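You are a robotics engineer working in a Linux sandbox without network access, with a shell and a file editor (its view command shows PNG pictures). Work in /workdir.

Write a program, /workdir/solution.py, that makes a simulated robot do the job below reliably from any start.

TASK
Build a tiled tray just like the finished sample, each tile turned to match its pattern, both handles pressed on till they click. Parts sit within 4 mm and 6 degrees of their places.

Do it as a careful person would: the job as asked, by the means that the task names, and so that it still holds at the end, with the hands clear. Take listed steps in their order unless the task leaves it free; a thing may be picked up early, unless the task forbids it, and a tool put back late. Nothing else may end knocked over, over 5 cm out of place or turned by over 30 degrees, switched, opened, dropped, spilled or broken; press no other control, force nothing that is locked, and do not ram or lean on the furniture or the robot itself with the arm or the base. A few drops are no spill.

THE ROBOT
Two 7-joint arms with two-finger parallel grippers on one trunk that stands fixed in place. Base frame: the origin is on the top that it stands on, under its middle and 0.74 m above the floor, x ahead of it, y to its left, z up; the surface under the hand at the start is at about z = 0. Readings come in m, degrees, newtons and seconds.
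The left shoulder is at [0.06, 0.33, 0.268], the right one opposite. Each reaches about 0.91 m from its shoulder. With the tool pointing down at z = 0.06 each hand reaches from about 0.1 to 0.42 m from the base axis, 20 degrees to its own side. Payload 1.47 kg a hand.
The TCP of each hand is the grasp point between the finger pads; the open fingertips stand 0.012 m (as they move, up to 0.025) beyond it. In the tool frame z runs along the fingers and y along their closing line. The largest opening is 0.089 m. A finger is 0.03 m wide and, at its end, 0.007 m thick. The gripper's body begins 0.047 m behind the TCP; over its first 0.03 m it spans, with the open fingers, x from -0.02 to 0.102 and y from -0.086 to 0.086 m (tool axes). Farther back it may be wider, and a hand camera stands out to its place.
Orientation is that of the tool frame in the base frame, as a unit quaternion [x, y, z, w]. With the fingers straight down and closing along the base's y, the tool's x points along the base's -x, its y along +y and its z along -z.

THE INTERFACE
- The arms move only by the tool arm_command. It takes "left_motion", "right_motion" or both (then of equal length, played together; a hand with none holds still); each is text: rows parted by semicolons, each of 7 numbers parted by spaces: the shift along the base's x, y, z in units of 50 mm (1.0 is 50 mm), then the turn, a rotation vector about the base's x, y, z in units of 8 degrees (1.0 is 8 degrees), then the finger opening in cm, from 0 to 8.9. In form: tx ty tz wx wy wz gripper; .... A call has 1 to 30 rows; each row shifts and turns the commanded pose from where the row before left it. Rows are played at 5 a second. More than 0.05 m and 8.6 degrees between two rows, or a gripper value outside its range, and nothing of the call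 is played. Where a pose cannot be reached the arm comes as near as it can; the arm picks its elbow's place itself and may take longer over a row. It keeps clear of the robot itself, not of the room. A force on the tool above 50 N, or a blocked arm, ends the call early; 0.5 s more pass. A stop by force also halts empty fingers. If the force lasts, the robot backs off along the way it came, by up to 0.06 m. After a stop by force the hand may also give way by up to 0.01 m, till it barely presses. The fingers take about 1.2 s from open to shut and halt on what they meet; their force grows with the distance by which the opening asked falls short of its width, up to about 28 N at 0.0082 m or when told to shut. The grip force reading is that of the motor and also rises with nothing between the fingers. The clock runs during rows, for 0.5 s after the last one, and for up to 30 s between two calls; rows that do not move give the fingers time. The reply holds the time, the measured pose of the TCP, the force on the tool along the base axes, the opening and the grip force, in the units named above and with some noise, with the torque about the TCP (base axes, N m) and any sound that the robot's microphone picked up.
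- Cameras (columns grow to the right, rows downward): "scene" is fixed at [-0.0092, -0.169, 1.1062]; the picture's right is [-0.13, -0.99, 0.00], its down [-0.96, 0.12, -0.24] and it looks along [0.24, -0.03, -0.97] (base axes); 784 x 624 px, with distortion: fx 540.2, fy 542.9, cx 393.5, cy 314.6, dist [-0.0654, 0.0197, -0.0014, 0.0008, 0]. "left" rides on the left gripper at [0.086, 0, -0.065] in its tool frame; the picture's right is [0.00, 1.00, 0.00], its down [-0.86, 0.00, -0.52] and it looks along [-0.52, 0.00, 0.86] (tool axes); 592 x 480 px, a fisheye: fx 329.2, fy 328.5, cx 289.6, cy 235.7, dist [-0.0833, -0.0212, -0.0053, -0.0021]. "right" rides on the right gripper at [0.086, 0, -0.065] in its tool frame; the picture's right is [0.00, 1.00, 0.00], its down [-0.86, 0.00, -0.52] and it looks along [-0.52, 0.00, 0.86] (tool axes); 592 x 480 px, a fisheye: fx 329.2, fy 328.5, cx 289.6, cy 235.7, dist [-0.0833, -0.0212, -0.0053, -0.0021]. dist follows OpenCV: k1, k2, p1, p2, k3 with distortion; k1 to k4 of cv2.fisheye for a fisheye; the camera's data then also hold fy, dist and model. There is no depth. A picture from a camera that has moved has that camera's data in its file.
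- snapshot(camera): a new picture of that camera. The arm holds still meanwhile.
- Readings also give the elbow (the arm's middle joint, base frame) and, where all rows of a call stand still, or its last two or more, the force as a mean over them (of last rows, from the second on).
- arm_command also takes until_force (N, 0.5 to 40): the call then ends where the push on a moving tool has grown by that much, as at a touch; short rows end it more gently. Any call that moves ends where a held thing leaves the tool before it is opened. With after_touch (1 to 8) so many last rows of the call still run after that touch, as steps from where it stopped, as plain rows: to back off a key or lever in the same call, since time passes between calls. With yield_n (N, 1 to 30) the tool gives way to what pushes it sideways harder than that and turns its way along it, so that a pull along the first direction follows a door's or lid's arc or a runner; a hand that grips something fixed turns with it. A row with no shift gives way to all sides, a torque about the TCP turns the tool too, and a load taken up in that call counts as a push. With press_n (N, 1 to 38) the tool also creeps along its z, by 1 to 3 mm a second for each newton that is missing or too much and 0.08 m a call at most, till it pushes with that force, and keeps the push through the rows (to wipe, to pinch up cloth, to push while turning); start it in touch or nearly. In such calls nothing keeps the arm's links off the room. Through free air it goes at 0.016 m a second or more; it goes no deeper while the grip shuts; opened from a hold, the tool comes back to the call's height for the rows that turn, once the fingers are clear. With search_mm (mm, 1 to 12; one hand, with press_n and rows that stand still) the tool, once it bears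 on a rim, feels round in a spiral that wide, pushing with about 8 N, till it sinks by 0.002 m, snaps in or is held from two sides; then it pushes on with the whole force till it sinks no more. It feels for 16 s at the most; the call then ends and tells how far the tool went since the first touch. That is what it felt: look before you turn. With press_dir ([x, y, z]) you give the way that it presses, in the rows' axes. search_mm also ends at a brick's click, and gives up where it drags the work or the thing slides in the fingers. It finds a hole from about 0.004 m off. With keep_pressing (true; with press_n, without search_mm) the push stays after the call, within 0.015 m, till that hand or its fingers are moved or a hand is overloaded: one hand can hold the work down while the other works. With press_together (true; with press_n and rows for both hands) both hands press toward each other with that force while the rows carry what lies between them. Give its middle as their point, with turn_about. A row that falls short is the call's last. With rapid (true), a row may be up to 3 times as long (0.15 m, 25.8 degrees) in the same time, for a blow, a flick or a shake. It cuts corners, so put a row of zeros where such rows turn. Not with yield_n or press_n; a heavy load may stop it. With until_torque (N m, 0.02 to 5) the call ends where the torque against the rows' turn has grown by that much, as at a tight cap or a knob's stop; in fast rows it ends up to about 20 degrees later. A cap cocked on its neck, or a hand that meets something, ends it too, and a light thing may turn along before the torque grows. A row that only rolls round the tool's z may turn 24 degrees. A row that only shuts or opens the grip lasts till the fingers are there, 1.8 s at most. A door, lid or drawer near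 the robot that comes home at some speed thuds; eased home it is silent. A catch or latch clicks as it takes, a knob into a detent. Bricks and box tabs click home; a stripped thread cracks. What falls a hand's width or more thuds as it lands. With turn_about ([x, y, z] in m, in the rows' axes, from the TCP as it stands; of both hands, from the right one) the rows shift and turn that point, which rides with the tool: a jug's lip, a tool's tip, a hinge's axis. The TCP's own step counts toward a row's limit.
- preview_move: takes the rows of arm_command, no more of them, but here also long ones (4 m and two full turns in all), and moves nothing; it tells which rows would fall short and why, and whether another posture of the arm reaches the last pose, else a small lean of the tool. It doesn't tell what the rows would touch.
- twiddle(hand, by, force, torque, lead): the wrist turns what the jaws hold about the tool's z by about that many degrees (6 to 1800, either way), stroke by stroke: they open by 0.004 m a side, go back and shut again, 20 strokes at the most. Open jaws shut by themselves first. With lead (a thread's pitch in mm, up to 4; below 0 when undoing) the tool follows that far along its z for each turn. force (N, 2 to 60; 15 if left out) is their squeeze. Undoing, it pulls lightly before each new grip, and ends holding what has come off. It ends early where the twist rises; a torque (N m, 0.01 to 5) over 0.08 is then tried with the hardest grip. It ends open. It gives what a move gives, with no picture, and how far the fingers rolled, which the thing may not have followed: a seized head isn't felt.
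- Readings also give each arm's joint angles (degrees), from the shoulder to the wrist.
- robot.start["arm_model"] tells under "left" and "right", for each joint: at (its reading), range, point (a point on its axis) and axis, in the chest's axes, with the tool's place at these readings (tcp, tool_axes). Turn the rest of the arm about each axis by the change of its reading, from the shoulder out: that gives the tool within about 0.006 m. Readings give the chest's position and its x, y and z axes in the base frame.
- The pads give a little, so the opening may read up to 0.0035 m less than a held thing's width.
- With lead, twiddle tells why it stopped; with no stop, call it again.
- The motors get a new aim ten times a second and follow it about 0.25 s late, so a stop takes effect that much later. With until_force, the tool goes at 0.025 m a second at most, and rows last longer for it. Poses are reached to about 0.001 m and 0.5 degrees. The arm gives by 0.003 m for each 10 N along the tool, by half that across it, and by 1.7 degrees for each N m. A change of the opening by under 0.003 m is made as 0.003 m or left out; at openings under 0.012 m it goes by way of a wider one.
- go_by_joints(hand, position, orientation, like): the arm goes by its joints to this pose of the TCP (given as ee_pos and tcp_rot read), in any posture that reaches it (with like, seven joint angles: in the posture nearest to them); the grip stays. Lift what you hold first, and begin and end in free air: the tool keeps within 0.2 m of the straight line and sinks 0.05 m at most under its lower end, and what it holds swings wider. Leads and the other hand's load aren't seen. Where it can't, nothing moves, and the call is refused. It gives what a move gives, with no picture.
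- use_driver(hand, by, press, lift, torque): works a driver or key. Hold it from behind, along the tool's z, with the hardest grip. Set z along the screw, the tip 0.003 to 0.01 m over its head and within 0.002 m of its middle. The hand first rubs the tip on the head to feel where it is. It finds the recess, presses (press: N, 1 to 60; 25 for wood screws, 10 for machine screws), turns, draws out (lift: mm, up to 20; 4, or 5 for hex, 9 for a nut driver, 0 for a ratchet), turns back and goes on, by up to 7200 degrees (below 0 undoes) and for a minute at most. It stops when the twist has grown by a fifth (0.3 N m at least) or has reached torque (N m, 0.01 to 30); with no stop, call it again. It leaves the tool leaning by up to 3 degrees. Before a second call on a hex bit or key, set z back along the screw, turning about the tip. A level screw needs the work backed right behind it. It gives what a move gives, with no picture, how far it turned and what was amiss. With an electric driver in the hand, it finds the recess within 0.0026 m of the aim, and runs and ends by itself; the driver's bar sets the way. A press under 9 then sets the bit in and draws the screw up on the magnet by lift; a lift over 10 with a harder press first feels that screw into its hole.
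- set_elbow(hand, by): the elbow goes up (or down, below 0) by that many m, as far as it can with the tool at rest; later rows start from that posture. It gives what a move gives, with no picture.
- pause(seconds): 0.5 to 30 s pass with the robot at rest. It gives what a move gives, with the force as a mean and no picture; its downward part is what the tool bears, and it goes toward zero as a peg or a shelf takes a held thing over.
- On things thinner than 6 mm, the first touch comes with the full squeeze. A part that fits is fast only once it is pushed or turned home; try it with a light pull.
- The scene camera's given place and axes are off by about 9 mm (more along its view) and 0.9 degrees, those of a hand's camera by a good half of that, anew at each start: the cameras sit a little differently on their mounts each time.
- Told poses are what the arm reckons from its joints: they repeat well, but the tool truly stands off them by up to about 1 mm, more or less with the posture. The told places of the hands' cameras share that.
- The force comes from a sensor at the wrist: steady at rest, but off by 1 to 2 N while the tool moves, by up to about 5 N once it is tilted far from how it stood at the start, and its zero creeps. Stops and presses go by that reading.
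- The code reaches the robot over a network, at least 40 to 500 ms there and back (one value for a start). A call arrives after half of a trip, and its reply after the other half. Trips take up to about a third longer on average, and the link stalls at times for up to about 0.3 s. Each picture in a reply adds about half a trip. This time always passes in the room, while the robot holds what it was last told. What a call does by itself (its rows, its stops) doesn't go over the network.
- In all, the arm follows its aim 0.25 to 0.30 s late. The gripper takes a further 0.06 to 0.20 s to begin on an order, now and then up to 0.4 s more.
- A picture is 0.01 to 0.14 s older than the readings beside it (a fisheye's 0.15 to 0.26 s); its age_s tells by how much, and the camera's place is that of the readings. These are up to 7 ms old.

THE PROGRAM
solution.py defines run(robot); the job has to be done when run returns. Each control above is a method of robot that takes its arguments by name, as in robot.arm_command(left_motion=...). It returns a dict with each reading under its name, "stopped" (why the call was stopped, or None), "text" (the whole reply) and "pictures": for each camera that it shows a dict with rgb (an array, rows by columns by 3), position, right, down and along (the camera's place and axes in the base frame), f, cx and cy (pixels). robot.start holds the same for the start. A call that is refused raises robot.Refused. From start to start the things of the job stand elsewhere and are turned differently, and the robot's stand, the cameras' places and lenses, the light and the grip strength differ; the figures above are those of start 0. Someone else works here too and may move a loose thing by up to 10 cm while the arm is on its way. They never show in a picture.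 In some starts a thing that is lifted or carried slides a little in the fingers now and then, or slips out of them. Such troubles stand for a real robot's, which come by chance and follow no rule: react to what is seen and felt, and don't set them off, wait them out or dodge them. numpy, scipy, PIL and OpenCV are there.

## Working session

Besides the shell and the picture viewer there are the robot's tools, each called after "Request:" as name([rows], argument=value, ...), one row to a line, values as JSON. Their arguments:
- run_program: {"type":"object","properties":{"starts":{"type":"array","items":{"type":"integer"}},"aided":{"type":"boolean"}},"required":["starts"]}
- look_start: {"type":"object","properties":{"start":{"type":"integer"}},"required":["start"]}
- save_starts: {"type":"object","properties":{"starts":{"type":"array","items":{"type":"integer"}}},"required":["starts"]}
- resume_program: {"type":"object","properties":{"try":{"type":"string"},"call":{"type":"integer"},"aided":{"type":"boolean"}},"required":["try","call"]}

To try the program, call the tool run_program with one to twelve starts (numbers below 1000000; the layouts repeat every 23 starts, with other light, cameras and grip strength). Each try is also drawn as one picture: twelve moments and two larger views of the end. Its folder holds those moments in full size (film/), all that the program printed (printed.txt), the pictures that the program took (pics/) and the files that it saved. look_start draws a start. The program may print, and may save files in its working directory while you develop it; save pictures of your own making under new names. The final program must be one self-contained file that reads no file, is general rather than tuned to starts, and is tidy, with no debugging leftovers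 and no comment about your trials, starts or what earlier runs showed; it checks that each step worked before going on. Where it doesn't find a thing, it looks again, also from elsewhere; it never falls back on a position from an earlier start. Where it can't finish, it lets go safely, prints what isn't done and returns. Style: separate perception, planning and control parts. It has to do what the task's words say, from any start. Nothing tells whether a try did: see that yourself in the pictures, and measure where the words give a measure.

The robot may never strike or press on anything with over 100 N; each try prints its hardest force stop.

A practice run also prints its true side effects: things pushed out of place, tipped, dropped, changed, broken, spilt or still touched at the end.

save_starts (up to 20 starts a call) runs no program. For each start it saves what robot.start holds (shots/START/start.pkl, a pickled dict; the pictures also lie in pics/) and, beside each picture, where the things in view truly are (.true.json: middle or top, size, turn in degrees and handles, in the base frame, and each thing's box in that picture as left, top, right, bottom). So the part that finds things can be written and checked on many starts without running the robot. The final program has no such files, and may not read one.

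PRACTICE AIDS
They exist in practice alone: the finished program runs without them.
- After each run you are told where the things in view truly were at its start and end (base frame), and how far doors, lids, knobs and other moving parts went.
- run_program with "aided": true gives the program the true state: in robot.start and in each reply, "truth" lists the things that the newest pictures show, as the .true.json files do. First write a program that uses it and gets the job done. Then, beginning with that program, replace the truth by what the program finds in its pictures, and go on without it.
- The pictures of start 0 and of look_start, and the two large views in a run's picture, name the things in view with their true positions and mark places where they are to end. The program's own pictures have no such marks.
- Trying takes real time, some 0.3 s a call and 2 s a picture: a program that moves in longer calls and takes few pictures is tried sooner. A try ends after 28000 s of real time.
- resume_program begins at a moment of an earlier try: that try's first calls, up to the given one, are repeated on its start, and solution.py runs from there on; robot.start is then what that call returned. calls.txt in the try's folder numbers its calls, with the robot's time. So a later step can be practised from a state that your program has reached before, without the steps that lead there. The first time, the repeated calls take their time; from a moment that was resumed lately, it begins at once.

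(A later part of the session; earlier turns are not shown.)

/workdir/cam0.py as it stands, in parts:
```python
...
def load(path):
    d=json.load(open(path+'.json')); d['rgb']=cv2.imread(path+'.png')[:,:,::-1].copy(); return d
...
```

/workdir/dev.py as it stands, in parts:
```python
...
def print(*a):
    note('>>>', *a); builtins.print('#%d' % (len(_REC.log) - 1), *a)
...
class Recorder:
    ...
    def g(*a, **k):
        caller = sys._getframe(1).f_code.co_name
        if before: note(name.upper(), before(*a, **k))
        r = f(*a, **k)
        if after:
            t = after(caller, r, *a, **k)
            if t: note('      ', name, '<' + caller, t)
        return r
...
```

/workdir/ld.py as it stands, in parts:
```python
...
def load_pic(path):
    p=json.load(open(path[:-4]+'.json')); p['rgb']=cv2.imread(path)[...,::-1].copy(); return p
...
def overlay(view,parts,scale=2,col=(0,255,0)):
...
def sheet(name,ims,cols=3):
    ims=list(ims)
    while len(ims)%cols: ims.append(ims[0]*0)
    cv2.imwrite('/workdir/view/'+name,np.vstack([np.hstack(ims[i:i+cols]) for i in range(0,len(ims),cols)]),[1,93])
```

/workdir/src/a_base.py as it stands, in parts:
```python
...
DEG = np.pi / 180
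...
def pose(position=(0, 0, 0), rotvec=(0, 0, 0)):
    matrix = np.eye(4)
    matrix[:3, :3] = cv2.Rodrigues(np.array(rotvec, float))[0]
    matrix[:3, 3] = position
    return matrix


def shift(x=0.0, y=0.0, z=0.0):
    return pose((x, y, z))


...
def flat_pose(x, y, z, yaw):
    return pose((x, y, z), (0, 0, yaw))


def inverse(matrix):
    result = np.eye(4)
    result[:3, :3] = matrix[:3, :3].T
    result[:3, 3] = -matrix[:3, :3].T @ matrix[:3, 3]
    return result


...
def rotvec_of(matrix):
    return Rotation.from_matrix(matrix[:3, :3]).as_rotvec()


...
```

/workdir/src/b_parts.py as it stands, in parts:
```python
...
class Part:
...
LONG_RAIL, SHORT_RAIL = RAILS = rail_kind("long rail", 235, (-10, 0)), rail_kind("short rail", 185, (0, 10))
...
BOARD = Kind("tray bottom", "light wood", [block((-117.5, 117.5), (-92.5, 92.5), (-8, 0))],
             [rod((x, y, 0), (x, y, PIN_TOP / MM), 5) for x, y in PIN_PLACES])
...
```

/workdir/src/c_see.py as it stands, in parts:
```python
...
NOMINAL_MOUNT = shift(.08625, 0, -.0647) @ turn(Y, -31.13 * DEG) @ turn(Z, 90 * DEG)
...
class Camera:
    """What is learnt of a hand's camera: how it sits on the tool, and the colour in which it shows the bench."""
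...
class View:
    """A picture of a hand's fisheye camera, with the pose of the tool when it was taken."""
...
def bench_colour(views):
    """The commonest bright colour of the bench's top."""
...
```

```bash
cd /workdir; cut -c1-230 runs/006_start20/trace.txt | sed -n '28,260p'
```

```text
   #27 snap 12
   #28 t52 go_ r p[ 398.7 -820.4  254.6] q[-51  13  -4 101  -1  51   5] F[-0.2, -0.1, 0.2] w88.9/0 offlike 4  
   #29 snap 13
   #30 t54 go_ r p[ 181.4 -858.9  256.3] q[-69  13  -9  96   2  71 -18] F[0.1, 0.1, -0.7] w88.9/0 offlike 3  
   #31 snap 14
   #32 t56 go_ r p[ 213.1 -658.1  256.1] q[-66 -22   1 134   0  68  -6] F[-0.1, -0.2, 0.0] w88.9/0 offlike 2  
   #33 snap 15
       fit_part <part_in m0.53 moved [ 0.25 -0.71  3.49] [-0.05  0.57  0.01]
       fit_part <part_in m0.83 moved [-4.45 -2.27  6.11] [-1.12 -0.34 -1.17]
       fit_part <part_in m0.12 moved [ 1.42 -3.95  0.37] [0.03 0.08 0.08]
       fit_part <part_in m0.28 moved [ 1.07 -1.91  4.54] [-0.16  0.17  0.14]
       fit_part <part_in m0.00 moved [-0.82  1.91  1.89] [-0.08  0.15 -0.2 ]
       fit_part <part_in m0.00 moved [-0.33  0.52 -0.34] [ 0.   -0.01  0.06]
       take_stock <survey missing []
          rack [   0.   -157.11    0.  ] y0.00 t0.0
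          tray bottom [ 417.6  -407.15    7.85] y95.27 t0.0
          loose long rail [ 405.08 -628.3     9.79] y2.65 t0.0
          loose long rail [ 234.99 -508.23    9.6 ] y76.95 t0.0
          loose short rail [ 452.38 -716.85    9.92] y11.87 t0.0
          loose short rail [ 110.03 -481.94   10.29] y114.66 t0.0
          loose handle [ 356.09 -874.89   40.03] y2.19 t0.0
          loose handle [ 412.83 -823.34   40.32] y10.09 t0.0
          loose corner tile [ 284.71 -151.16   20.49] y2.76 t1.8
          loose corner tile [285.07 -65.08  17.55] y90.81 t0.0
          loose corner tile [456.75 -64.29  17.59] y87.65 t0.0
          loose corner tile [ 368.39 -239.44   17.68] y93.07 t0.1
          loose flower tile [ 369.01 -152.76   16.86] y2.91 t0.0
          loose border tile [ 201.62 -153.11   17.56] y80.36 t0.0
          loose border tile [ 453.87 -153.57   16.9 ] y-90.14 t0.1
          loose border tile [370.33 -65.62  17.17] y-4.65 t0.0
          loose border tile [ 204.57 -238.18   17.41] y176.99 t0.1
          loose flower tile [ 283.3  -238.93   17.18] y-0.74 t0.0
          loose border tile [199.93 -64.14  17.18] y-3.09 t0.1
          loose border tile [ 453.23 -240.51   16.92] y-87.36 t0.1
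FILL long rail [ 0.  84.5] cpu 22
PICK long rail [ 234.99 -508.23    9.6 ] y76.95 t0.0 cost 1.0 roll 0 along -26 open 28
   #34 t68 arm r p[ 213.  -658.6  256.3] q[-66 -22   1 134   0  68  -6] F[0.0, -0.1, 0.0] w28.3/0   
   #35 t70 go_ r p[ 229.5 -532.6   86.3] q[-48 -27  -2 168  -2  38  54] F[-0.1, -0.5, -0.6] w28.3/0 offlike 0  
   #36 snap 16
       fit_loose <pick m1.00 long rail [ 233.52 -509.42    9.86] y76.99 t0.0 moved [-1.47 -1.18  0.26]
   #37 t71 arm r p[ 226.6 -534.5   53.3] q[-48 -19  -3 170  -2  29  53] F[-0.5, 0.1, -0.2] w28.3/0   
   #38 t72 arm r p[ 228.6 -534.3   53.7] q[-48 -19  -2 170  -2  29  55] F[-0.1, 0.0, -0.3] w28.3/0   
   #39 t73 arm r p[ 228.4 -534.4   53.7] q[-48 -19  -3 170  -2  29  53] F[0.0, -0.2, -0.3] w28.3/0   
       settle <pick [ 0.6  -0.13  0.15] [0.07 0.04 0.1 ]
   #40 t75 arm r p[ 226.8 -534.    30.8] q[-48 -13  -3 170  -2  22  53] F[-0.1, 0.0, -0.3] w28.3/0 {'until_force': 4}  
       lower <pick [-1.    0.27 -0.75] [0.07 0.04 0.1 ]
   #41 t76 arm r p[ 226.8 -534.    30.9] q[-48 -13  -3 170  -2  22  53] F[-0.3, 0.2, 1.0] w16.1/23   
   #42 t77 arm r p[ 226.8 -534.    86.6] q[-48 -27  -3 168  -2  39  54] F[0.1, 0.0, -0.3] w16.1/23   
MOUNT 
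   #43 t80 go_ r p[ 335.1 -440.8   93.9] q[-28 -20   6 162   4  38  60] F[0.0, -0.4, -0.7] w16.1/24 offlike 0  
   #44 snap 17
       fit_part <measure_held m0.99 moved [ 0.   -0.21  0.1 ] [-0.    0.26  0.32]
       fit_outlines <follow_tray m0.92 moved [-1.85  0.21 -0.15] -0.13
   #45 t82 arm r p[ 335.1 -439.8   73.5] q[-28 -16   7 163   4  34  60] F[-0.4, 0.2, -0.8] w16.1/23   
   #46 t82 arm r p[ 333.7 -439.4   73.4] q[-28 -17   6 163   4  34  59] F[-0.3, 0.0, -0.6] w16.1/23   
   #47 t83 arm r p[ 333.9 -440.3   73.9] q[-28 -17   7 163   4  33  60] F[-0.5, 0.0, -0.5] w16.1/24   
       settle <line_up [ 0.07 -0.31  0.25] [-0.28 -0.14  0.13]
   #48 snap 18
       fit_part <measure_held m0.96 moved [-0.   -0.2   0.07] [0.   0.08 0.14]
       fit_outlines <follow_tray m0.88 moved [0.26 0.19 0.01] 0.05
   #49 t84 arm r p[ 334.  -440.5   73.8] q[-28 -17   6 163   4  34  60] F[-0.4, -0.1, -0.3] w16.1/23   
   #50 t85 arm r p[ 333.9 -439.1   73.7] q[-28 -17   6 163   4  34  59] F[-0.3, -0.2, -0.5] w16.1/23   
   #51 t86 arm r p[ 334.2 -440.5   73.4] q[-28 -16   6 163   4  34  59] F[-0.2, 0.1, -0.5] w16.1/23   
       settle <line_up [ 0.21 -0.56 -0.28] [-0.24  0.18  0.52]
   #52 snap 19
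       fit_part <measure_held m0.96 moved [-0.   -0.11  0.03] [0.   0.   0.08]
       fit_outlines <follow_tray m0.89 moved [ 0.13 -0.28  0.01] 0.09
   #53 t87 arm r p[ 333.9 -440.7   74.2] q[-28 -17   6 163   4  34  59] F[-0.4, 0.2, -0.4] w16.1/24   
   #54 t88 arm r p[ 334.2 -439.6   73.2] q[-28 -16   7 163   4  34  59] F[-0.4, 0.0, -0.6] w16.1/23   
   #55 t88 arm r p[ 333.9 -441.    74.4] q[-28 -17   6 163   4  34  59] F[0.1, 0.0, -0.7] w16.1/24   
       settle <line_up [-0.2  -0.63  0.7 ] [-0.03  0.1   0.03]
   #56 snap 20
       fit_part <measure_held m0.95 moved [ 0.   -0.07  0.02] [ 0.   -0.03  0.06]
       fit_outlines <follow_tray m0.89 moved [-0.45  0.02 -0.02] 0.02
   #57 t90 arm r p[ 333.2 -440.1   73.1] q[-28 -17   6 163   4  34  59] F[-0.1, 0.0, -0.3] w16.1/23   
   #58 t90 arm r p[ 334.  -439.6   74.3] q[-28 -17   6 163   5  34  58] F[-0.2, 0.1, -0.7] w16.1/23   
   #59 t91 arm r p[ 333.9 -441.3   73.9] q[-28 -16   6 163   4  34  59] F[-0.3, 0.2, -0.5] w16.1/24   
       settle <line_up [ 0.27 -0.91  0.2 ] [-0.11  0.01  0.03]
   #60 t93 arm r p[ 333.7 -440.8   65.5] q[-28 -15   6 163   4  32  59] F[-0.1, 0.0, -0.4] w16.1/24 {'until_force': 2.5}  
       lower <slip_on_pins [ 0.07 -0.41 -0.7 ] [-0.03  0.1  -0.05]
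   #61 t96 arm r p[ 334.2 -440.5   39.2] q[-28  -9   7 164   3  25  60] F[-0.4, 0.2, 0.3] w16.1/23 {'until_force': 4} stopped in row 9 (right hand): the force on the tool changed by as much as was asked; the commanded pose now lie
       lower <slip_on_pins [ 0.57 -0.11  0.5 ] [-0.11  0.01 -0.05]
   #62 snap 21
       fit_part <measure_held m0.92 moved [0.06 0.44 0.43] [-0.14 -0.57 -0.01]
   #63 t98 arm r p[ 333.5 -440.    39. ] q[-28  -9   7 164   3  25  60] F[0.1, -0.1, -0.1] w22.0/0   
   #64 t99 arm r p[ 333.1 -440.3   94.1] q[-28 -21   6 162   4  39  59] F[-0.1, 0.2, -0.2] w22.0/0   
   #65 snap 22
       fit_part <part_in m0.57 moved [-0.23  1.01  0.13] [-0.87 -0.23  0.19]
   #66 t101 go_ r p[ 317.6 -415.3  160.9] q[-17 -37  -1 161  -1  56 -18] F[0.0, 0.0, -0.4] w22.0/0 offlike 1  
   #67 snap 23
       fit_outlines <follow_tray m0.87 moved [-8.56 -1.13  0.13] -0.13
       fit_part <part_in m0.96 moved [ 7.72 -1.23  0.48] [ 0.09 -0.19  0.02]
>>> Trying again: the long rail does not sit in its place
RECOVER 
   #68 t103 arm r p[ 317.6 -415.3  160.7] q[-17 -37  -1 161  -1  56 -18] F[0.0, 0.1, -0.4] w88.9/0   
   #69 t105 go_ r p[ 282.  -124.2  256.3] q[ 40 -34   2 143   1  72  12] F[-0.3, 0.2, -0.4] w88.9/0 offlike 1  
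   #70 snap 24
   #71 t107 go_ r p[ 364.  -158.3  254.3] q[ 30 -37  -1 150   0  52  -1] F[-0.1, 0.1, -0.4] w88.9/0 offlike 1  
   #72 snap 25
   #73 t110 go_ r p[ 236.3 -406.   253.8] q[-15 -50   3 151  -8  90 138] F[-0.1, 0.0, -0.4] w88.9/0 offlike 0  
   #74 snap 26
   #75 t113 go_ r p[ 397.4 -440.1  256.8] q[-18 -23   0 135   0  68 132] F[-0.4, 0.3, 0.2] w88.9/0 offlike 0  
   #76 snap 27
   #77 t114 go_ r p[ 424.  -657.7  256.2] q[-31   3 -11 109   0  68 138] F[-0.7, 0.5, 0.3] w88.9/0 offlike 8  
   #78 snap 28
   #79 t118 go_ r p[ 399.  -820.4  254.4] q[-51  13  -5 102   0  51   5] F[-0.1, 0.3, 0.0] w88.9/0 offlike 5  
   #80 snap 29
   #81 t120 go_ r p[ 180.9 -858.8  256.9] q[-69  13  -9  96   2  71 -18] F[-0.1, 0.4, -0.3] w88.9/0 offlike 3  
   #82 snap 30
   #83 t122 go_ r p[ 212.7 -659.7  256.7] q[-66 -22   1 134   1  68  -6] F[0.0, -0.5, -0.2] w88.9/0 offlike 1  
   #84 snap 31
       fit_outlines <follow_tray m0.91 moved [ 8.72  0.26 -0.16] 0.17
       fit_part <part_in m0.79 moved [-0.28 -0.31  0.64] [-0.35  0.9  -0.09]
       fit_part <part_in m0.80 moved [-4.51 -1.92  5.79] [-1.26 -0.4  -1.27]
       fit_part <part_in m0.20 moved [ 1.14 -4.44  0.56] [0.04 0.1  0.11]
       fit_part <part_in m0.32 moved [ 0.42 -2.08  6.24] [-0.26  0.19  0.08]
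       fit_part <part_in m0.02 moved [ 0.01 -1.84 -2.12] [ 0.11 -0.17  0.2 ]
       fit_part <part_in m0.06 moved [-1.33 -1.79 -0.21] [ 0.18 -0.07  1.08]
       take_stock <survey missing []
          rack [   0.   -157.11    0.  ] y0.00 t0.0
          tray bottom [ 415.85 -407.88    7.67] y95.34 t0.2
          long rail [ 331.34 -415.64   17.12] y95.43 t0.9
          loose long rail [ 404.95 -628.66   10.  ] y2.63 t0.0
          loose short rail [ 452.69 -717.17    9.9 ] y11.91 t0.0
          loose short rail [ 110.03 -481.58   10.27] y114.68 t0.0
          loose handle [ 412.78 -823.59   40.4 ] y10.07 t0.0
          loose handle [ 357.23 -874.96   40.22] y2.02 t0.0
          loose corner tile [ 284.59 -150.87   20.03] y2.68 t1.5
          loose corner tile [284.94 -64.82  17.41] y90.99 t0.0
          loose corner tile [455.75 -65.46  17.42] y87.69 t0.0
          loose corner tile [ 368.26 -238.83   17.48] y93.07 t0.0
          loose border tile [ 201.82 -152.72   17.48] y80.46 t0.0
          loose flower tile [ 368.83 -152.26   16.76] y2.90 t0.0
          loose border tile [ 453.64 -153.11   16.55] y-90.12 t0.1
          loose border tile [370.08 -65.26  16.85] y-4.58 t0.0
          loose flower tile [ 283.33 -238.39   16.96] y-0.82 t0.0
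          loose border tile [199.99 -63.95  17.05] y-2.98 t0.1
          loose border tile [ 204.77 -237.62   17.14] y177.20 t0.1
          loose border tile [ 452.99 -239.83   16.78] y-87.30 t0.1
FILL long rail [  0.  -84.5] cpu 34
PICK long rail [ 404.95 -628.66   10.  ] y2.63 t0.0 cost 1.2 roll 0 along -26 open 28
   #85 t135 arm r p[ 212.6 -659.7  256.5] q[-66 -22   1 134   1  68  -6] F[-0.3, 0.1, 0.0] w28.0/0   
   #86 t138 go_ r p[ 379.5 -630.4   86.7] q[-29   7 -15 134   3  39 132] F[-0.2, -0.2, 0.2] w28.0/0 offlike 1  
   #87 snap 32
       fit_loose <pick m1.00 long rail [ 403.79 -628.06    9.9 ] y2.83 t0.0 moved [-1.16  0.6  -0.1 ]
   #88 t140 arm r p[ 378.7 -628.8   54. ] q[-29  12 -14 136   5  33 130] F[-0.2, 0.2, -0.2] w28.0/0   
   #89 t141 arm r p[ 378.1 -629.8   52.7] q[-29  12 -14 135   6  33 130] F[-0.3, 0.3, -0.1] w28.0/0   
   #90 t142 arm r p[ 378.1 -628.1   53.7] q[-28  12 -14 136   4  33 131] F[-0.3, 0.0, 0.3] w28.0/0   
       settle <pick [-0.22  1.23  0.11] [-0.27  0.34  0.26]
   #91 t144 arm r p[ 378.3 -629.8   31.6] q[-29  15 -14 136   7  30 129] F[-0.2, 0.1, 0.2] w28.0/0 {'until_force': 4}  
       lower <pick [-0.02 -0.47  0.01] [ 0.2   0.01 -0.19]
   #92 t145 arm r p[ 378.4 -629.8   31.9] q[-29  15 -14 136   7  30 129] F[-0.3, 0.3, 0.2] w16.1/26   
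   #93 t147 arm r p[ 377.9 -629.6   87. ] q[-28   7 -16 134   3  39 132] F[-0.1, 0.6, -1.2] w16.1/26   
SET_DOWN 
   #94 snap 33
       fit_part <measure_held m1.00 moved [-0.   -0.15  0.08] [-0.01  0.19  0.22]
   #95 t148 go_ r p[ 272.3 -611.2   86.8] q[-49  -8  -4 152  -1  36 132] F[-0.2, -0.1, -0.2] w16.1/26 offlike 2  
   #96 t150 arm r p[ 272.2 -611.6   46.7] q[-48  -1  -5 153   1  27 131] F[-0.1, 0.5, -0.1] w16.1/25   
   #97 t151 arm r p[ 273.  -610.5   46.6] q[-48  -1  -4 153  -1  27 132] F[-0.1, 0.2, -0.4] w16.1/26   
   #98 t151 arm r p[ 271.9 -611.3   46.1] q[-48   0  -5 153   0  28 131] F[-0.1, 0.2, -0.6] w16.1/26   
       settle <set_down [-0.41 -0.15 -0.6 ] [ 0.38  0.29 -0.04]
   #99 t154 arm r p[ 272.4 -611.3   32. ] q[-48   2  -5 153   1  24 131] F[0.2, 0.2, 0.9] w16.1/26 {'until_force': 3} stopped in row 8 (right hand): the force on the tool changed by as much as was asked; the commanded pose now lie
       lower <set_down [ 0.09 -0.15  0.3 ] [ 0.02 -0.04 -0.04]
   #100 t156 arm r p[ 272.3 -611.2   32. ] q[-48   2  -5 154   1  24 131] F[-0.2, 0.1, 0.0] w24.1/0   
   #101 t157 arm r p[ 272.5 -611.1   61.9] q[-48  -4  -5 153   0  31 132] F[-0.2, 0.1, 0.2] w24.1/0   
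   #102 t158 arm r p[ 272.2 -610.7   97.4] q[-48 -10  -5 152  -1  38 133] F[-0.1, 0.0, 0.1] w24.1/0   
   #103 t159 go_ r p[ 312.1 -613.9  153.7] q[-46 -11  -3 142  -1  49 132] F[-0.2, 0.2, 0.0] w24.1/0 offlike 1  
   #104 snap 34
   #105 t162 go_ r p[ 297.6 -599.4  153.9] q[-46 -16  -2 146  -1  49  42] F[-0.2, -0.2, 0.0] w24.1/0 offlike 0  
   #106 snap 35
       fit_loose <set_down m1.00 long rail [ 298.4  -613.31    9.83] y-5.24 t0.0 moved [ 0.47  0.29 -0.17]
FILL long rail [  0.  -84.5] cpu 36
PICK long rail [ 298.4  -613.31    9.83] y-5.24 t0.0 cost 0.5 roll 0 along -26 open 28
   #107 t164 arm r p[ 297.8 -599.3  153.4] q[-46 -15  -2 146  -1  49  42] F[-0.1, -0.1, 0.1] w28.0/0   
   #108 t166 go_ r p[ 324.1 -615.4   86.2] q[-38  -1 -10 144   0  37 -42] F[-0.1, 0.2, 0.0] w28.0/0 offlike 8  
   #109 snap 36
       fit_loose <pick m1.00 long rail [ 298.39 -612.43   12.43] y-5.50 t1.7 moved [-0.01  0.89  2.6 ]
   #110 t167 arm r p[ 323.9 -614.7   55.9] q[-37   3  -9 146  -2  30 -40] F[0.1, 0.0, 0.3] w28.0/0   
   #111 t168 arm r p[ 324.1 -613.9   55.9] q[-37   3  -9 146  -2  30 -40] F[-0.1, 0.3, 0.0] w28.0/0   
   #112 t169 arm r p[ 324.2 -613.9   55.9] q[-37   3  -9 146  -3  30 -39] F[-0.1, 0.3, 0.1] w28.0/0   
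       settle <pick [0.12 0.42 0.08] [-0.22  0.19 -0.01]
   #113 t171 arm r p[ 323.8 -614.8   33.6] q[-37   7  -9 146   0  26 -41] F[-0.2, 0.4, 0.2] w28.0/0 {'until_force': 4}  
       lower <pick [-0.28 -0.48 -0.22] [ 0.22 -0.17 -0.01]
   #114 t172 arm r p[ 323.9 -614.9   33.7] q[-37   7  -9 146   0  26 -41] F[-0.2, 0.2, 0.2] w16.1/25   
   #115 t173 arm r p[ 324.  -615.2   88.6] q[-37  -2 -10 145  -3  36 -39] F[-0.3, 0.1, -0.4] w16.1/25   
SET_DOWN 
   #116 snap 37
       fit_part <measure_held m1.00 moved [-0.24 -0.17  0.31] [-0.04 -0.1   0.29]
   #117 t175 go_ r p[ 144.1 -709.1   86.2] q[-52  -2 -26 145  -1  36 -42] F[0.2, 0.4, -0.4] w16.1/24 offlike 3  
   #118 t176 arm r p[ 146.2 -708.6   47. ] q[-51   6 -25 146   6  29 -47] F[-0.5, 0.1, -0.2] w16.1/25   
   #119 t177 arm r p[ 145.2 -709.3   46.7] q[-52   6 -25 146   6  29 -47] F[-0.4, 0.4, -0.3] w16.1/24   
   #120 t178 arm r p[ 145.2 -709.3   46.6] q[-52   6 -25 146   6  29 -47] F[-0.4, 0.4, -0.3] w16.1/25   
       settle <set_down [ 0.12 -0.26 -0.21] [ 0.12 -0.13  0.02]
   #121 t180 arm r p[ 145.2 -709.6   34.2] q[-51   8 -25 146   7  27 -47] F[0.6, -0.2, 2.0] w16.1/25 {'until_force': 3}  
       lower <set_down [ 0.12 -0.56  2.39] [-0.01  0.63  0.01]
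   #122 t181 arm r p[ 144.8 -709.1   32.7] q[-52   8 -25 146   8  26 -48] F[-0.4, 0.3, 0.0] w24.1/0   
   #123 t183 arm r p[ 144.2 -708.6   62. ] q[-51   3 -26 146   3  32 -45] F[-0.2, 0.4, -0.2] w24.1/0   
   #124 t184 arm r p[ 145.7 -709.1   96.9] q[-51  -3 -27 144  -2  38 -41] F[-0.2, 0.8, 0.0] w24.1/0   
   #125 t185 go_ r p[ 117.1 -682.7  155.7] q[-72 -16  -8 146  -3  50 -18] F[-0.2, 0.5, 0.2] w24.1/0 offlike 1  
   #126 snap 38
   #127 t188 go_ r p[ 136.1 -687.9  155.6] q[-77 -14  -1 144   0  50  72] F[-0.5, 0.5, 0.1] w24.1/0 offlike 1  
   #128 snap 39
       fit_loose <set_down m1.00 long rail [ 124.04 -695.06    9.83] y-35.14 t0.0 moved [-0.08 -0.11 -0.17]
FILL long rail [  0.  -84.5] cpu 37
PICK long rail [ 124.04 -695.06    9.83] y-35.14 t0.0 cost 0.3 roll 0 along -26 open 28
   #129 t190 arm r p[ 136.1 -687.8  155.5] q[-77 -14  -1 144   0  50  72] F[-0.5, 0.4, 0.0] w28.0/0   
   #130 t192 go_ r p[ 102.9 -680.4   85.9] q[-84  -7   1 151   0  36 132] F[0.0, 0.4, 0.1] w28.0/0 offlike 0  
   #131 snap 40
       fit_loose <pick m1.00 long rail [ 123.3  -695.13   11.35] y-35.18 t2.2 moved [-0.74 -0.07  1.52]
   #132 t193 arm r p[ 101.8 -680.3   54.6] q[-84  -2   0 153   4  29 127] F[-0.2, 0.0, 0.2] w28.0/0   
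   #133 t194 arm r p[ 102.5 -681.2   54.8] q[-84  -2   0 152   4  30 128] F[0.1, 0.6, 0.1] w28.0/0   
   #134 t194 arm r p[ 101.6 -680.3   54.8] q[-84  -2   0 152   4  30 128] F[-0.2, 0.4, -0.2] w28.0/0   
       settle <pick [-0.08  0.41  0.34] [ 0.3  -0.06 -0.  ]
   #135 t196 arm r p[ 101.2 -680.9   32.3] q[-84   2   0 153   5  25 127] F[-0.5, 0.0, -0.3] w28.0/0 {'until_force': 4}  
       lower <pick [-0.48 -0.19 -0.16] [-0.42 -0.07 -0.01]
   #136 t198 arm r p[ 101.2 -680.9   32.3] q[-84   2   0 153   5  25 127] F[-0.5, 0.2, 0.1] w16.1/25   
   #137 t199 arm r p[ 101.1 -680.9   87.7] q[-83  -8  -1 152   3  36 128] F[-0.1, 0.4, -0.2] w5.9/0  stopped in row 3 (right hand): the held thing left the tool; the commanded pose is now the measured one 
>>> Trying again: a long rail is not in the right hand
   #138 t201 go_ l p[162.8 611.3 299.9] q[-66 -36  -3 137  -2  79 -88] F[0.0, -0.1, 0.0] w88.9/0 offlike 4  
   #139 t202 go_ r p[ 162.2 -612.   300.3] q[-69 -36  -1 137   0  79  90] F[-0.1, 0.0, -0.1] w5.9/0 offlike 1  
>>> cpu 37 pics 40
```

View /workdir/runs/006_start20/film.png

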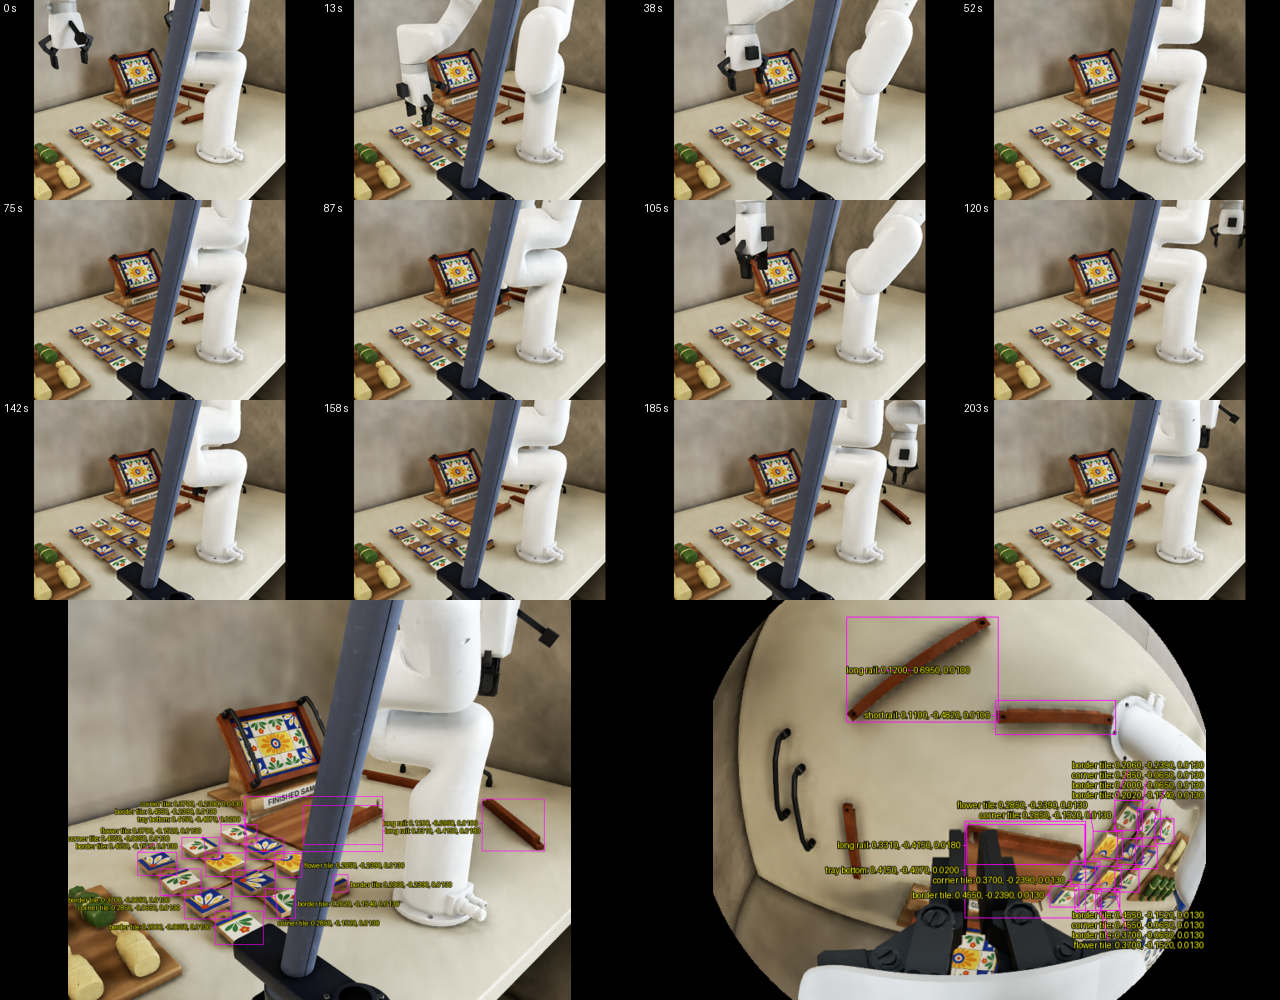

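```bash
cd /workdir && cat > t20.py <<'E'
exec(open('/workdir/ld.py').read())
log=pickle.load(open(sys.argv[1]+'/log.pkl','rb'))
c=None; lastm=None
for i,(name,kw,r) in enumerate(log):
    if isinstance(r,str) or name in('snapshot','start'): continue
    m=pose(r['right_ee_pos'],Rotation.from_quat(r['right_tcp_rot']).as_rotvec())
    if name=='go_by_joints' and kw['hand']=='right':
        c=pose(kw['position'],Rotation.from_quat(kw['orientation']).as_rotvec()); d=np.zeros(3)
    elif 'right_motion' in kw and c is not None:
        rows=np.array([x.split() for x in kw['right_motion'].split(';')],float); d=rows[:,:3].sum(0)*50
        for w in rows:
            p=c[:3,3]+w[:3]*.05; c=pose(rotvec=w[3:6]*8*DEG)@c; c[:3,3]=p
    else: continue
    if 33<i<137: print(i,name[:3],'cmd',d,'dm',(m-lastm)[:3,3]*1000,'e',(m-c)[:3,3]*1000,rotvec_of(m@inverse(c))/DEG,'STOP' if r['stopped'] else '')
    if r['stopped']: c=m.copy()
    lastm=m
print(log[61][2]['text']); print(log[137][2]['text'])
E
python t20.py runs/006_start20; ls runs/006_start20 runs/006_start20/pics | head -30; head -5 runs/006_start20/calls.txt
```

```text
34 arm cmd [0. 0. 0.] dm [-0.1 -0.5  0.2] e [ 0.41  0.31 -0.22] [-0.  -0.   0.1] 
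35 go_ cmd [0. 0. 0.] dm [  16.5  126.  -170. ] e [0.26 0.47 0.  ] [ 0.08 -0.09  0.13] 
37 arm cmd [ -1.7   -1.67 -32.75] dm [ -2.9  -1.9 -33. ] e [-0.93  0.24 -0.24] [ 0.22 -0.14  0.23] 
38 arm cmd [1.2  0.23 0.25] dm [2.  0.2 0.4] e [-0.13  0.21 -0.09] [-0.01  0.09 -0.15] 
39 arm cmd [-0.8   0.03 -0.15] dm [-0.2 -0.1  0. ] e [0.48 0.08 0.06] [ 0.06  0.13 -0.05] 
40 arm cmd [ -0.61   0.13 -22.15] dm [ -1.6   0.4 -22.9] e [-0.52  0.35 -0.69] [0.13 0.17 0.05] 
41 arm cmd [0. 0. 0.] dm [0.  0.  0.1] e [-0.52  0.35 -0.59] [0.13 0.17 0.05] 
42 arm cmd [ 0.  0. 55.] dm [ 0.   0.  55.7] e [-0.52  0.35  0.11] [0.13 0.17 0.05] 
43 go_ cmd [0. 0. 0.] dm [108.3  93.2   7.3] e [-0.7  -0.53  0.1 ] [-0.   -0.1  -0.33] 
45 arm cmd [ -1.27   0.81 -20.25] dm [  0.    1.  -20.4] e [ 0.56 -0.34 -0.05] [-0.06  0.18 -0.19] 
46 arm cmd [-1.27 -0.19  0.15] dm [-1.4  0.4 -0.1] e [ 0.43  0.26 -0.29] [ 0.3   0.07 -0.14] 
47 arm cmd [ 0.13 -0.59  0.25] dm [ 0.2 -0.9  0.5] e [ 0.5  -0.05 -0.04] [ 0.02 -0.07 -0.01] 
49 arm cmd [ 0.09  0.36 -0.22] dm [ 0.1 -0.2 -0.1] e [ 0.51 -0.62  0.08] [-0.07  0.12 -0.14] 
50 arm cmd [-0.01  0.56 -0.12] dm [-0.1  1.4 -0.1] e [0.42 0.22 0.1 ] [ 0.11 -0.09 -0.27] 
51 arm cmd [ 0.09 -0.84 -0.02] dm [ 0.3 -1.4 -0.3] e [ 0.64 -0.34 -0.18] [-0.13  0.09  0.24] 
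53 arm cmd [-0.1   0.13  0.3 ] dm [-0.3 -0.2  0.8] e [ 0.43 -0.67  0.32] [ 0.02 -0.12 -0.05] 
54 arm cmd [ 0.2   0.33 -0.5 ] dm [ 0.3  1.1 -1. ] e [ 0.53  0.1  -0.17] [-0.09  0.06  0.14] 
55 arm cmd [-0.1  -0.77  0.5 ] dm [-0.3 -1.4  1.2] e [ 0.32 -0.53  0.53] [-0.12  0.16  0.17] 
57 arm cmd [-0.27  0.61 -0.7 ] dm [-0.7  0.9 -1.3] e [-0.1  -0.24 -0.07] [-0.15  0.26  0.12] 
58 arm cmd [ 0.43 -0.29  0.6 ] dm [0.8 0.5 1.2] e [0.27 0.55 0.54] [ 0.25 -0.02  0.08] 
59 arm cmd [-0.37 -0.79 -0.6 ] dm [-0.1 -1.7 -0.4] e [ 0.54 -0.35  0.74] [ 0.14 -0.01  0.11] 
60 arm cmd [-0.27  0.91 -7.7 ] dm [-0.2  0.5 -8.4] e [ 0.62 -0.76  0.04] [0.11 0.09 0.06] 
61 arm cmd [ -0.07   0.4  -26.81] dm [  0.5   0.3 -26.3] e [ 1.19 -0.86  0.55] [0.01 0.11 0.01] STOP
63 arm cmd [0. 0. 0.] dm [-0.7  0.5 -0.2] e [-0.7  0.5 -0.2] [0. 0. 0.] 
64 arm cmd [ 0.  0. 55.] dm [-0.4 -0.3 55.1] e [-1.1  0.2 -0.1] [0. 0. 0.] 
66 go_ cmd [0. 0. 0.] dm [-15.5  25.   66.8] e [ 0.19 -0.46  0.  ] [ 0.11 -0.23 -0.11] 
68 arm cmd [0. 0. 0.] dm [ 0.   0.  -0.2] e [ 0.19 -0.46 -0.2 ] [ 0.11 -0.23 -0.11] 
69 go_ cmd [0. 0. 0.] dm [-35.6 291.1  95.6] e [ 0.2   0.32 -0.22] [-0.22 -0.06 -0.09] 
71 go_ cmd [0. 0. 0.] dm [ 82.  -34.1  -2. ] e [ 0.44 -0.15  0.  ] [0.09 0.16 0.06] 
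73 go_ cmd [0. 0. 0.] dm [-127.7 -247.7   -0.5] e [-0.14  0.07 -0.5 ] [0.18 0.15 0.  ] 
75 go_ cmd [0. 0. 0.] dm [161.1 -34.1   3. ] e [-0.8  -0.41  0.28] [-0.25  0.05 -0.09] 
77 go_ cmd [0. 0. 0.] dm [  26.6 -217.6   -0.6] e [-0.83 -0.59 -0.32] [-0.    0.23 -0.23] 
79 go_ cmd [0. 0. 0.] dm [ -25.  -162.7   -1.8] e [0.04 0.27 0.1 ] [-0.    0.13 -0.18] 
81 go_ cmd [0. 0. 0.] dm [-218.1  -38.4    2.5] e [-1.69  0.11  0.38] [ 0.1  -0.06 -0.26] 
83 go_ cmd [0. 0. 0.] dm [ 31.8 199.1  -0.2] e [ 0.11 -0.79  0.18] [ 0.04 -0.16 -0.1 ] 
85 arm cmd [0. 0. 0.] dm [-0.1  0.  -0.2] e [ 0.01 -0.79 -0.02] [ 0.04 -0.16 -0.1 ] 
86 go_ cmd [0. 0. 0.] dm [ 166.9   29.3 -169.8] e [ 0.02 -0.57  0.  ] [ 0.22  0.11 -0.11] 
88 arm cmd [ -1.18   1.07 -33.11] dm [ -0.8   1.6 -32.7] e [ 0.4  -0.04  0.41] [-0.03 -0.23  0.16] 
89 arm cmd [-0.38 -0.53 -0.41] dm [-0.6 -1.  -1.3] e [ 0.18 -0.51 -0.47] [ 0.17 -0.22 -0.04] 
90 arm cmd [0.22 0.47 0.89] dm [0.  1.7 1. ] e [-0.05  0.72 -0.36] [-0.1   0.12  0.23] 
91 arm cmd [  0.22  -1.23 -22.11] dm [  0.2  -1.7 -22.1] e [-0.07  0.25 -0.35] [0.09 0.13 0.03] 
92 arm cmd [0. 0. 0.] dm [0.1 0.  0.3] e [ 0.03  0.25 -0.05] [0.09 0.13 0.03] 
93 arm cmd [ 0.  0. 55.] dm [-0.5  0.2 55.1] e [-0.47  0.45  0.05] [ 0.09  0.13 -0.08] 
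95 go_ cmd [0. 0. 0.] dm [-105.6   18.4   -0.2] e [-0.01 -0.05  0.1 ] [ 0.25  0.06 -0.04] 
96 arm cmd [  0.02   0.05 -40.1 ] dm [ -0.1  -0.4 -40.1] e [-0.13 -0.5   0.1 ] [ 0.26 -0.21 -0.07] 
97 arm cmd [ 0.11  0.45 -0.  ] dm [ 0.8  1.1 -0.1] e [0.56 0.15 0.  ] [-0.17 -0.11 -0.11] 
98 arm cmd [-0.69 -0.65  0.1 ] dm [-1.1 -0.8 -0.5] e [ 0.14 -0.   -0.6 ] [ 0.2   0.18 -0.15] 
99 arm cmd [  0.42   0.15 -14.4 ] dm [  0.5   0.  -14.1] e [ 0.23 -0.15 -0.3 ] [ 0.22  0.13 -0.19] STOP
100 arm cmd [0. 0. 0.] dm [-0.1  0.1  0. ] e [-0.1  0.1  0. ] [-0.36 -0.33 -0.  ] 
101 arm cmd [-0.08  0.07 29.7 ] dm [ 0.2  0.1 29.9] e [0.18 0.13 0.2 ] [-0.34 -0.37 -0.04] 
102 arm cmd [-0.28 -0.03 34.8 ] dm [-0.3  0.4 35.5] e [0.17 0.57 0.9 ] [-0.32 -0.41 -0.08] 
103 go_ cmd [0. 0. 0.] dm [39.9 -3.2 56.3] e [ 0.02 -0.3   0.23] [ 0.11 -0.    0.11] 
105 go_ cmd [0. 0. 0.] dm [-14.5  14.5   0.2] e [-0.33  0.04  0.43] [-0.  0. -0.] 
107 arm cmd [0. 0. 0.] dm [ 0.2  0.1 -0.5] e [-0.13  0.14 -0.07] [-0.    0.   -0.16] 
108 go_ cmd [0. 0. 0.] dm [ 26.3 -16.1 -67.2] e [ 0.3   0.24 -0.31] [-0.01  0.21 -0.04] 
110 arm cmd [ -0.02   1.08 -30.38] dm [ -0.2   0.7 -30.3] e [ 0.12 -0.14 -0.23] [ 0.1   0.05 -0.05] 
111 arm cmd [ 0.18  0.38 -0.08] dm [0.2 0.8 0. ] e [ 0.15  0.29 -0.15] [ 0.21 -0.12 -0.05] 
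112 arm cmd [-0.02 -0.42 -0.08] dm [0.1 0.  0. ] e [ 0.27  0.71 -0.06] [-0.01  0.07 -0.06] 
113 arm cmd [ -0.12  -0.42 -22.08] dm [ -0.4  -0.9 -22.3] e [-0.01  0.23 -0.28] [ 0.21 -0.1  -0.07] 
114 arm cmd [0. 0. 0.] dm [ 0.1 -0.1  0.1] e [ 0.09  0.13 -0.18] [ 0.21 -0.1  -0.07] 
115 arm cmd [ 0.  0. 55.] dm [ 0.1 -0.3 54.9] e [ 0.19 -0.17 -0.28] [ 0.21 -0.1  -0.07] 
117 go_ cmd [0. 0. 0.] dm [-179.9  -93.9   -2.4] e [-0.98 -0.06 -0.61] [-0.11  0.3  -0.09] 
118 arm cmd [  0.98   0.06 -39.39] dm [  2.1   0.5 -39.2] e [ 0.13  0.38 -0.42] [0.01 0.16 0.06] 
119 arm cmd [-1.12 -0.44 -0.19] dm [-1.  -0.7 -0.3] e [ 0.25  0.11 -0.54] [0.12 0.03 0.08] 
120 arm cmd [-0.12  0.26  0.11] dm [ 0.   0.  -0.1] e [ 0.36 -0.15 -0.75] [ 0.24 -0.1   0.1 ] 
121 arm cmd [ -0.12   0.26 -14.79] dm [  0.   -0.3 -12.4] e [ 0.48 -0.71  1.64] [0.23 0.52 0.11] 
122 arm cmd [0. 0. 0.] dm [-0.4  0.5 -1.5] e [ 0.08 -0.21  0.14] [-0.02  0.12  0.11] 
123 arm cmd [ 0.17  0.12 29.11] dm [-0.6  0.5 29.3] e [-0.69  0.17  0.33] [-0.04 -0.09  0.16] 
124 arm cmd [ 0.76 -0.38 34.81] dm [ 1.5 -0.5 34.9] e [0.05 0.05 0.42] [-0.07 -0.3   0.21] 
125 go_ cmd [0. 0. 0.] dm [-28.6  26.4  58.8] e [ 0.05 -0.01 -0.07] [-0.1   0.06 -0.  ] 
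127 go_ cmd [0. 0. 0.] dm [19.  -5.2 -0.1] e [-0.28 -0.03 -0.17] [ 0.14 -0.08 -0.09] 
129 arm cmd [0. 0. 0.] dm [ 0.   0.1 -0.1] e [-0.28  0.07 -0.27] [ 0.14 -0.08  0.02] 
130 go_ cmd [0. 0. 0.] dm [-33.2   7.4 -69.6] e [-0.29 -0.02 -0.62] [ 0.36  0.01 -0.02] 
132 arm cmd [ -1.22  -0.31 -31.44] dm [ -1.1   0.1 -31.3] e [-0.17  0.4  -0.48] [-0.07 -0.06  0.08] 
133 arm cmd [-0.12 -0.41 -0.14] dm [ 0.7 -0.9  0.2] e [ 0.65 -0.09 -0.14] [ 0.13 -0.09  0.08] 
134 arm cmd [-0.82  0.49 -0.34] dm [-0.9  0.9  0. ] e [0.56 0.32 0.2 ] [ 0.43 -0.15  0.08] 
135 arm cmd [  0.08  -0.41 -22.34] dm [ -0.4  -0.6 -22.5] e [0.08 0.14 0.04] [ 0.   -0.21  0.06] 
136 arm cmd [0. 0. 0.] dm [0. 0. 0.] e [0.08 0.14 0.04] [-0.11 -0.18  0.17] 
t: 96.1
left_ee_pos: [0.1617, 0.6107, 0.3]
left_tcp_rot: [0.985, -0.174, 0.0, 0.0]
left_contact_force: [-0.2, 0.2, -0.1]
left_torque: [-0.04, -0.02, -0.01]
left_gripper_width: 0.0889
left_gripper_force: 0.3
left_joint angles: [-66.6, -35.7, -2.6, 136.7, -1.5, 79.0, -88.5]
left_elbow: [0.0071, 0.2129, 0.537]
right_ee_pos: [0.3342, -0.4405, 0.0392]
right_tcp_rot: [0.742, -0.67, -0.003, -0.002]
right_contact_force: [-0.4, 0.2, 0.3]
right_torque: [-0.08, -0.03, -0.02]
right_gripper_width: 0.0161
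right_gripper_force: 23.2
right_joint angles: [-28.2, -8.7, 6.7, 164.0, 3.1, 24.9, 59.9]
right_elbow: [0.0689, -0.3279, 0.5659]
right joints allow a turn about the tool's z of: [120.0, -280.0]
chest position: [-0.0001, 0.0001, 0.2679]
chest axes: [[1.0, 0.0, 0.0], [0.0, 1.0, 0.0], [0.0, 0.0, 1.0]]
stopped in row 9 (right hand): the force on the tool changed by as much as was asked; the commanded pose now lies on the row's line, as far along as the tool got
t: 199.2
left_ee_pos: [0.1621, 0.6108, 0.2997]
left_tcp_rot: [0.985, -0.174, 0.0, 0.0]
left_contact_force: [0.0, 0.0, 0.1]
left_torque: [-0.01, 0.01, -0.01]
left_gripper_width: 0.0889
left_gripper_force: 0.0
left_joint angles: [-66.5, -35.7, -2.7, 136.8, -1.6, 78.9, -88.4]
left_elbow: [0.0059, 0.213, 0.537]
right_ee_pos: [0.1011, -0.6809, 0.0877]
right_tcp_rot: [0.302, 0.953, 0.007, 0.017]
right_contact_force: [-0.1, 0.4, -0.2]
right_torque: [-0.04, -0.03, -0.01]
right_gripper_width: 0.0059
right_gripper_force: 0.1
right_joint angles: [-83.2, -7.7, -0.9, 151.6, 3.4, 36.2, 128.2]
right_elbow: [0.061, -0.343, 0.565]
right joints allow a turn about the tool's z of: [50.0, -310.0]
chest position: [-0.0001, 0.0001, 0.2679]
chest axes: [[1.0, 0.0, 0.0], [0.0, 1.0, 0.0], [0.0, 0.0, 1.0]]
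stopped in row 3 (right hand): the held thing left the tool; the commanded pose is now the measured one
runs/006_start20:
calls.txt
film
film.png
log.pkl
pics
printed.txt
solution.py
trace.txt

runs/006_start20/pics:
000_left.json
000_left.png
000_right.json
000_right.png
000_scene.json
000_scene.png
002_left.json
002_left.png
007_right.json
007_right.png
010_right.json
010_right.png
013_right.json
013_right.png
015_right.json
015_right.png
018_right.json
018_right.png
020_right.json
1 3.1 s go_by_joints
2 3.2 s snapshot
3 7.7 s go_by_joints
4 10.1 s go_by_joints
5 12.7 s go_by_joints
```

```bash
cd /workdir && ls -l --time-style=full-iso runs/006_start20 runs/006_start20/pics/*.png | awk '{print $7,$9}' | head -60; cat > t21.py <<'E'
exec(open('/workdir/ld.py').read())
import re
def run_views(d):
    """call number -> view, with the calibrated camera"""
    log=pickle.load(open(d+'/log.pkl','rb')); cams={'left':Camera(),'right':Camera()}; vs={}; last=None
    tr=open(d+'/trace.txt').read()
    for m in re.finditer(r'snap \d+\n\s+calibrate <calibrate True \[(.*?)\] \[(.*?)\]',tr):
        n=int(re.findall(r'#(\d+) snap',tr[:m.start()+8])[-1]); side=log[n][1]['camera']
        cams[side].mount=NOMINAL_MOUNT@pose(*(np.array(g.split(),float)/1000 for g in m.groups()))
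    for i,(name,kw,r) in enumerate(log):
        if isinstance(r,str): continue
        if 'right_ee_pos' in r: last=r
        if name=='snapshot':
            c=kw['camera']; vs[i]=View(load_pic(f'{d}/pics/{i:03d}_{c}.png'),cams[c],last[c+'_ee_pos'],last[c+'_gripper_width'])
    for c in cams.values():
        mine=[v for v in vs.values() if v.camera is c][:7]
        if mine: c.white=bench_colour(mine)
    return vs
E
cat t21.py | tail -n +2 >> ld.py; cat > t21.py <<'E'
exec(open('/workdir/ld.py').read())
vs=run_views('runs/006_start20')
b=Part(BOARD,flat_pose(.4155,-.4072,.008,95.3*DEG)); r=Part(LONG_RAIL,b.pose@shift(0,.0845,.01))
sheet('a.jpg',[overlay(vs[i],[b,r] if i>60 else [b],1.5) for i in (56,62,65,67)],2)
E
python t21.py
```

```text
00:00:00.000000000 runs/006_start20/pics/000_left.png
00:00:00.000000000 runs/006_start20/pics/000_right.png
00:00:00.000000000 runs/006_start20/pics/000_scene.png
00:00:00.000000000 runs/006_start20/pics/002_left.png
00:00:00.000000000 runs/006_start20/pics/007_right.png
00:00:00.000000000 runs/006_start20/pics/010_right.png
00:00:00.000000000 runs/006_start20/pics/013_right.png
00:00:00.000000000 runs/006_start20/pics/015_right.png
00:00:00.000000000 runs/006_start20/pics/018_right.png
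00:00:00.000000000 runs/006_start20/pics/020_right.png
00:00:00.000000000 runs/006_start20/pics/024_right.png
00:00:00.000000000 runs/006_start20/pics/026_right.png
00:00:00.000000000 runs/006_start20/pics/029_right.png
00:00:00.000000000 runs/006_start20/pics/031_right.png
00:00:00.000000000 runs/006_start20/pics/033_right.png
00:00:00.000000000 runs/006_start20/pics/036_right.png
00:00:00.000000000 runs/006_start20/pics/038_right.png
00:00:00.000000000 runs/006_start20/pics/040_right.png
00:00:00.000000000 runs/006_start20/pics/044_right.png
00:00:00.000000000 runs/006_start20/pics/053_right.png
00:00:00.000000000 runs/006_start20/pics/058_right.png
00:00:00.000000000 runs/006_start20/pics/062_right.png
00:00:00.000000000 runs/006_start20/pics/067_right.png
00:00:00.000000000 runs/006_start20/pics/074_right.png
00:00:00.000000000 runs/006_start20/pics/078_right.png
00:00:00.000000000 runs/006_start20/pics/080_right.png
00:00:00.000000000 runs/006_start20/pics/084_right.png
00:00:00.000000000 runs/006_start20/pics/086_right.png
00:00:00.000000000 runs/006_start20/pics/088_right.png
00:00:00.000000000 runs/006_start20/pics/091_right.png
00:00:00.000000000 runs/006_start20/pics/093_right.png
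00:00:00.000000000 runs/006_start20/pics/095_right.png
00:00:00.000000000 runs/006_start20/pics/098_right.png
00:00:00.000000000 runs/006_start20/pics/100_right.png
00:00:00.000000000 runs/006_start20/pics/104_right.png
00:00:00.000000000 runs/006_start20/pics/112_right.png
00:00:00.000000000 runs/006_start20/pics/124_right.png
00:00:00.000000000 runs/006_start20/pics/126_right.png
00:00:00.000000000 runs/006_start20/pics/129_right.png
00:00:00.000000000 runs/006_start20/pics/137_right.png
00:00:00.000000000 runs/006_start20/pics/149_right.png
00:00:00.000000000 runs/006_start20/pics/151_right.png
00:00:00.000000000 runs/006_start20/pics/154_right.png
 
 
 
00:00:00.000000000 calls.txt
10:47:14.138061885 film
00:00:00.000000000 film.png
10:46:58.271390072 log.pkl
10:46:49.631820922 pics
10:46:58.270061216 printed.txt
10:43:02.046073090 solution.py
10:46:58.272678403 trace.txtTraceback (most recent call last):
  File "/workdir/t21.py", line 2, in <module>
    vs=run_views('runs/006_start20')
  File "<string>", line 63, in run_views
  File "<string>", line 7, in load_pic
FileNotFoundError: [Errno 2] No such file or directory: 'runs/006_start20/pics/006_right.json'
```

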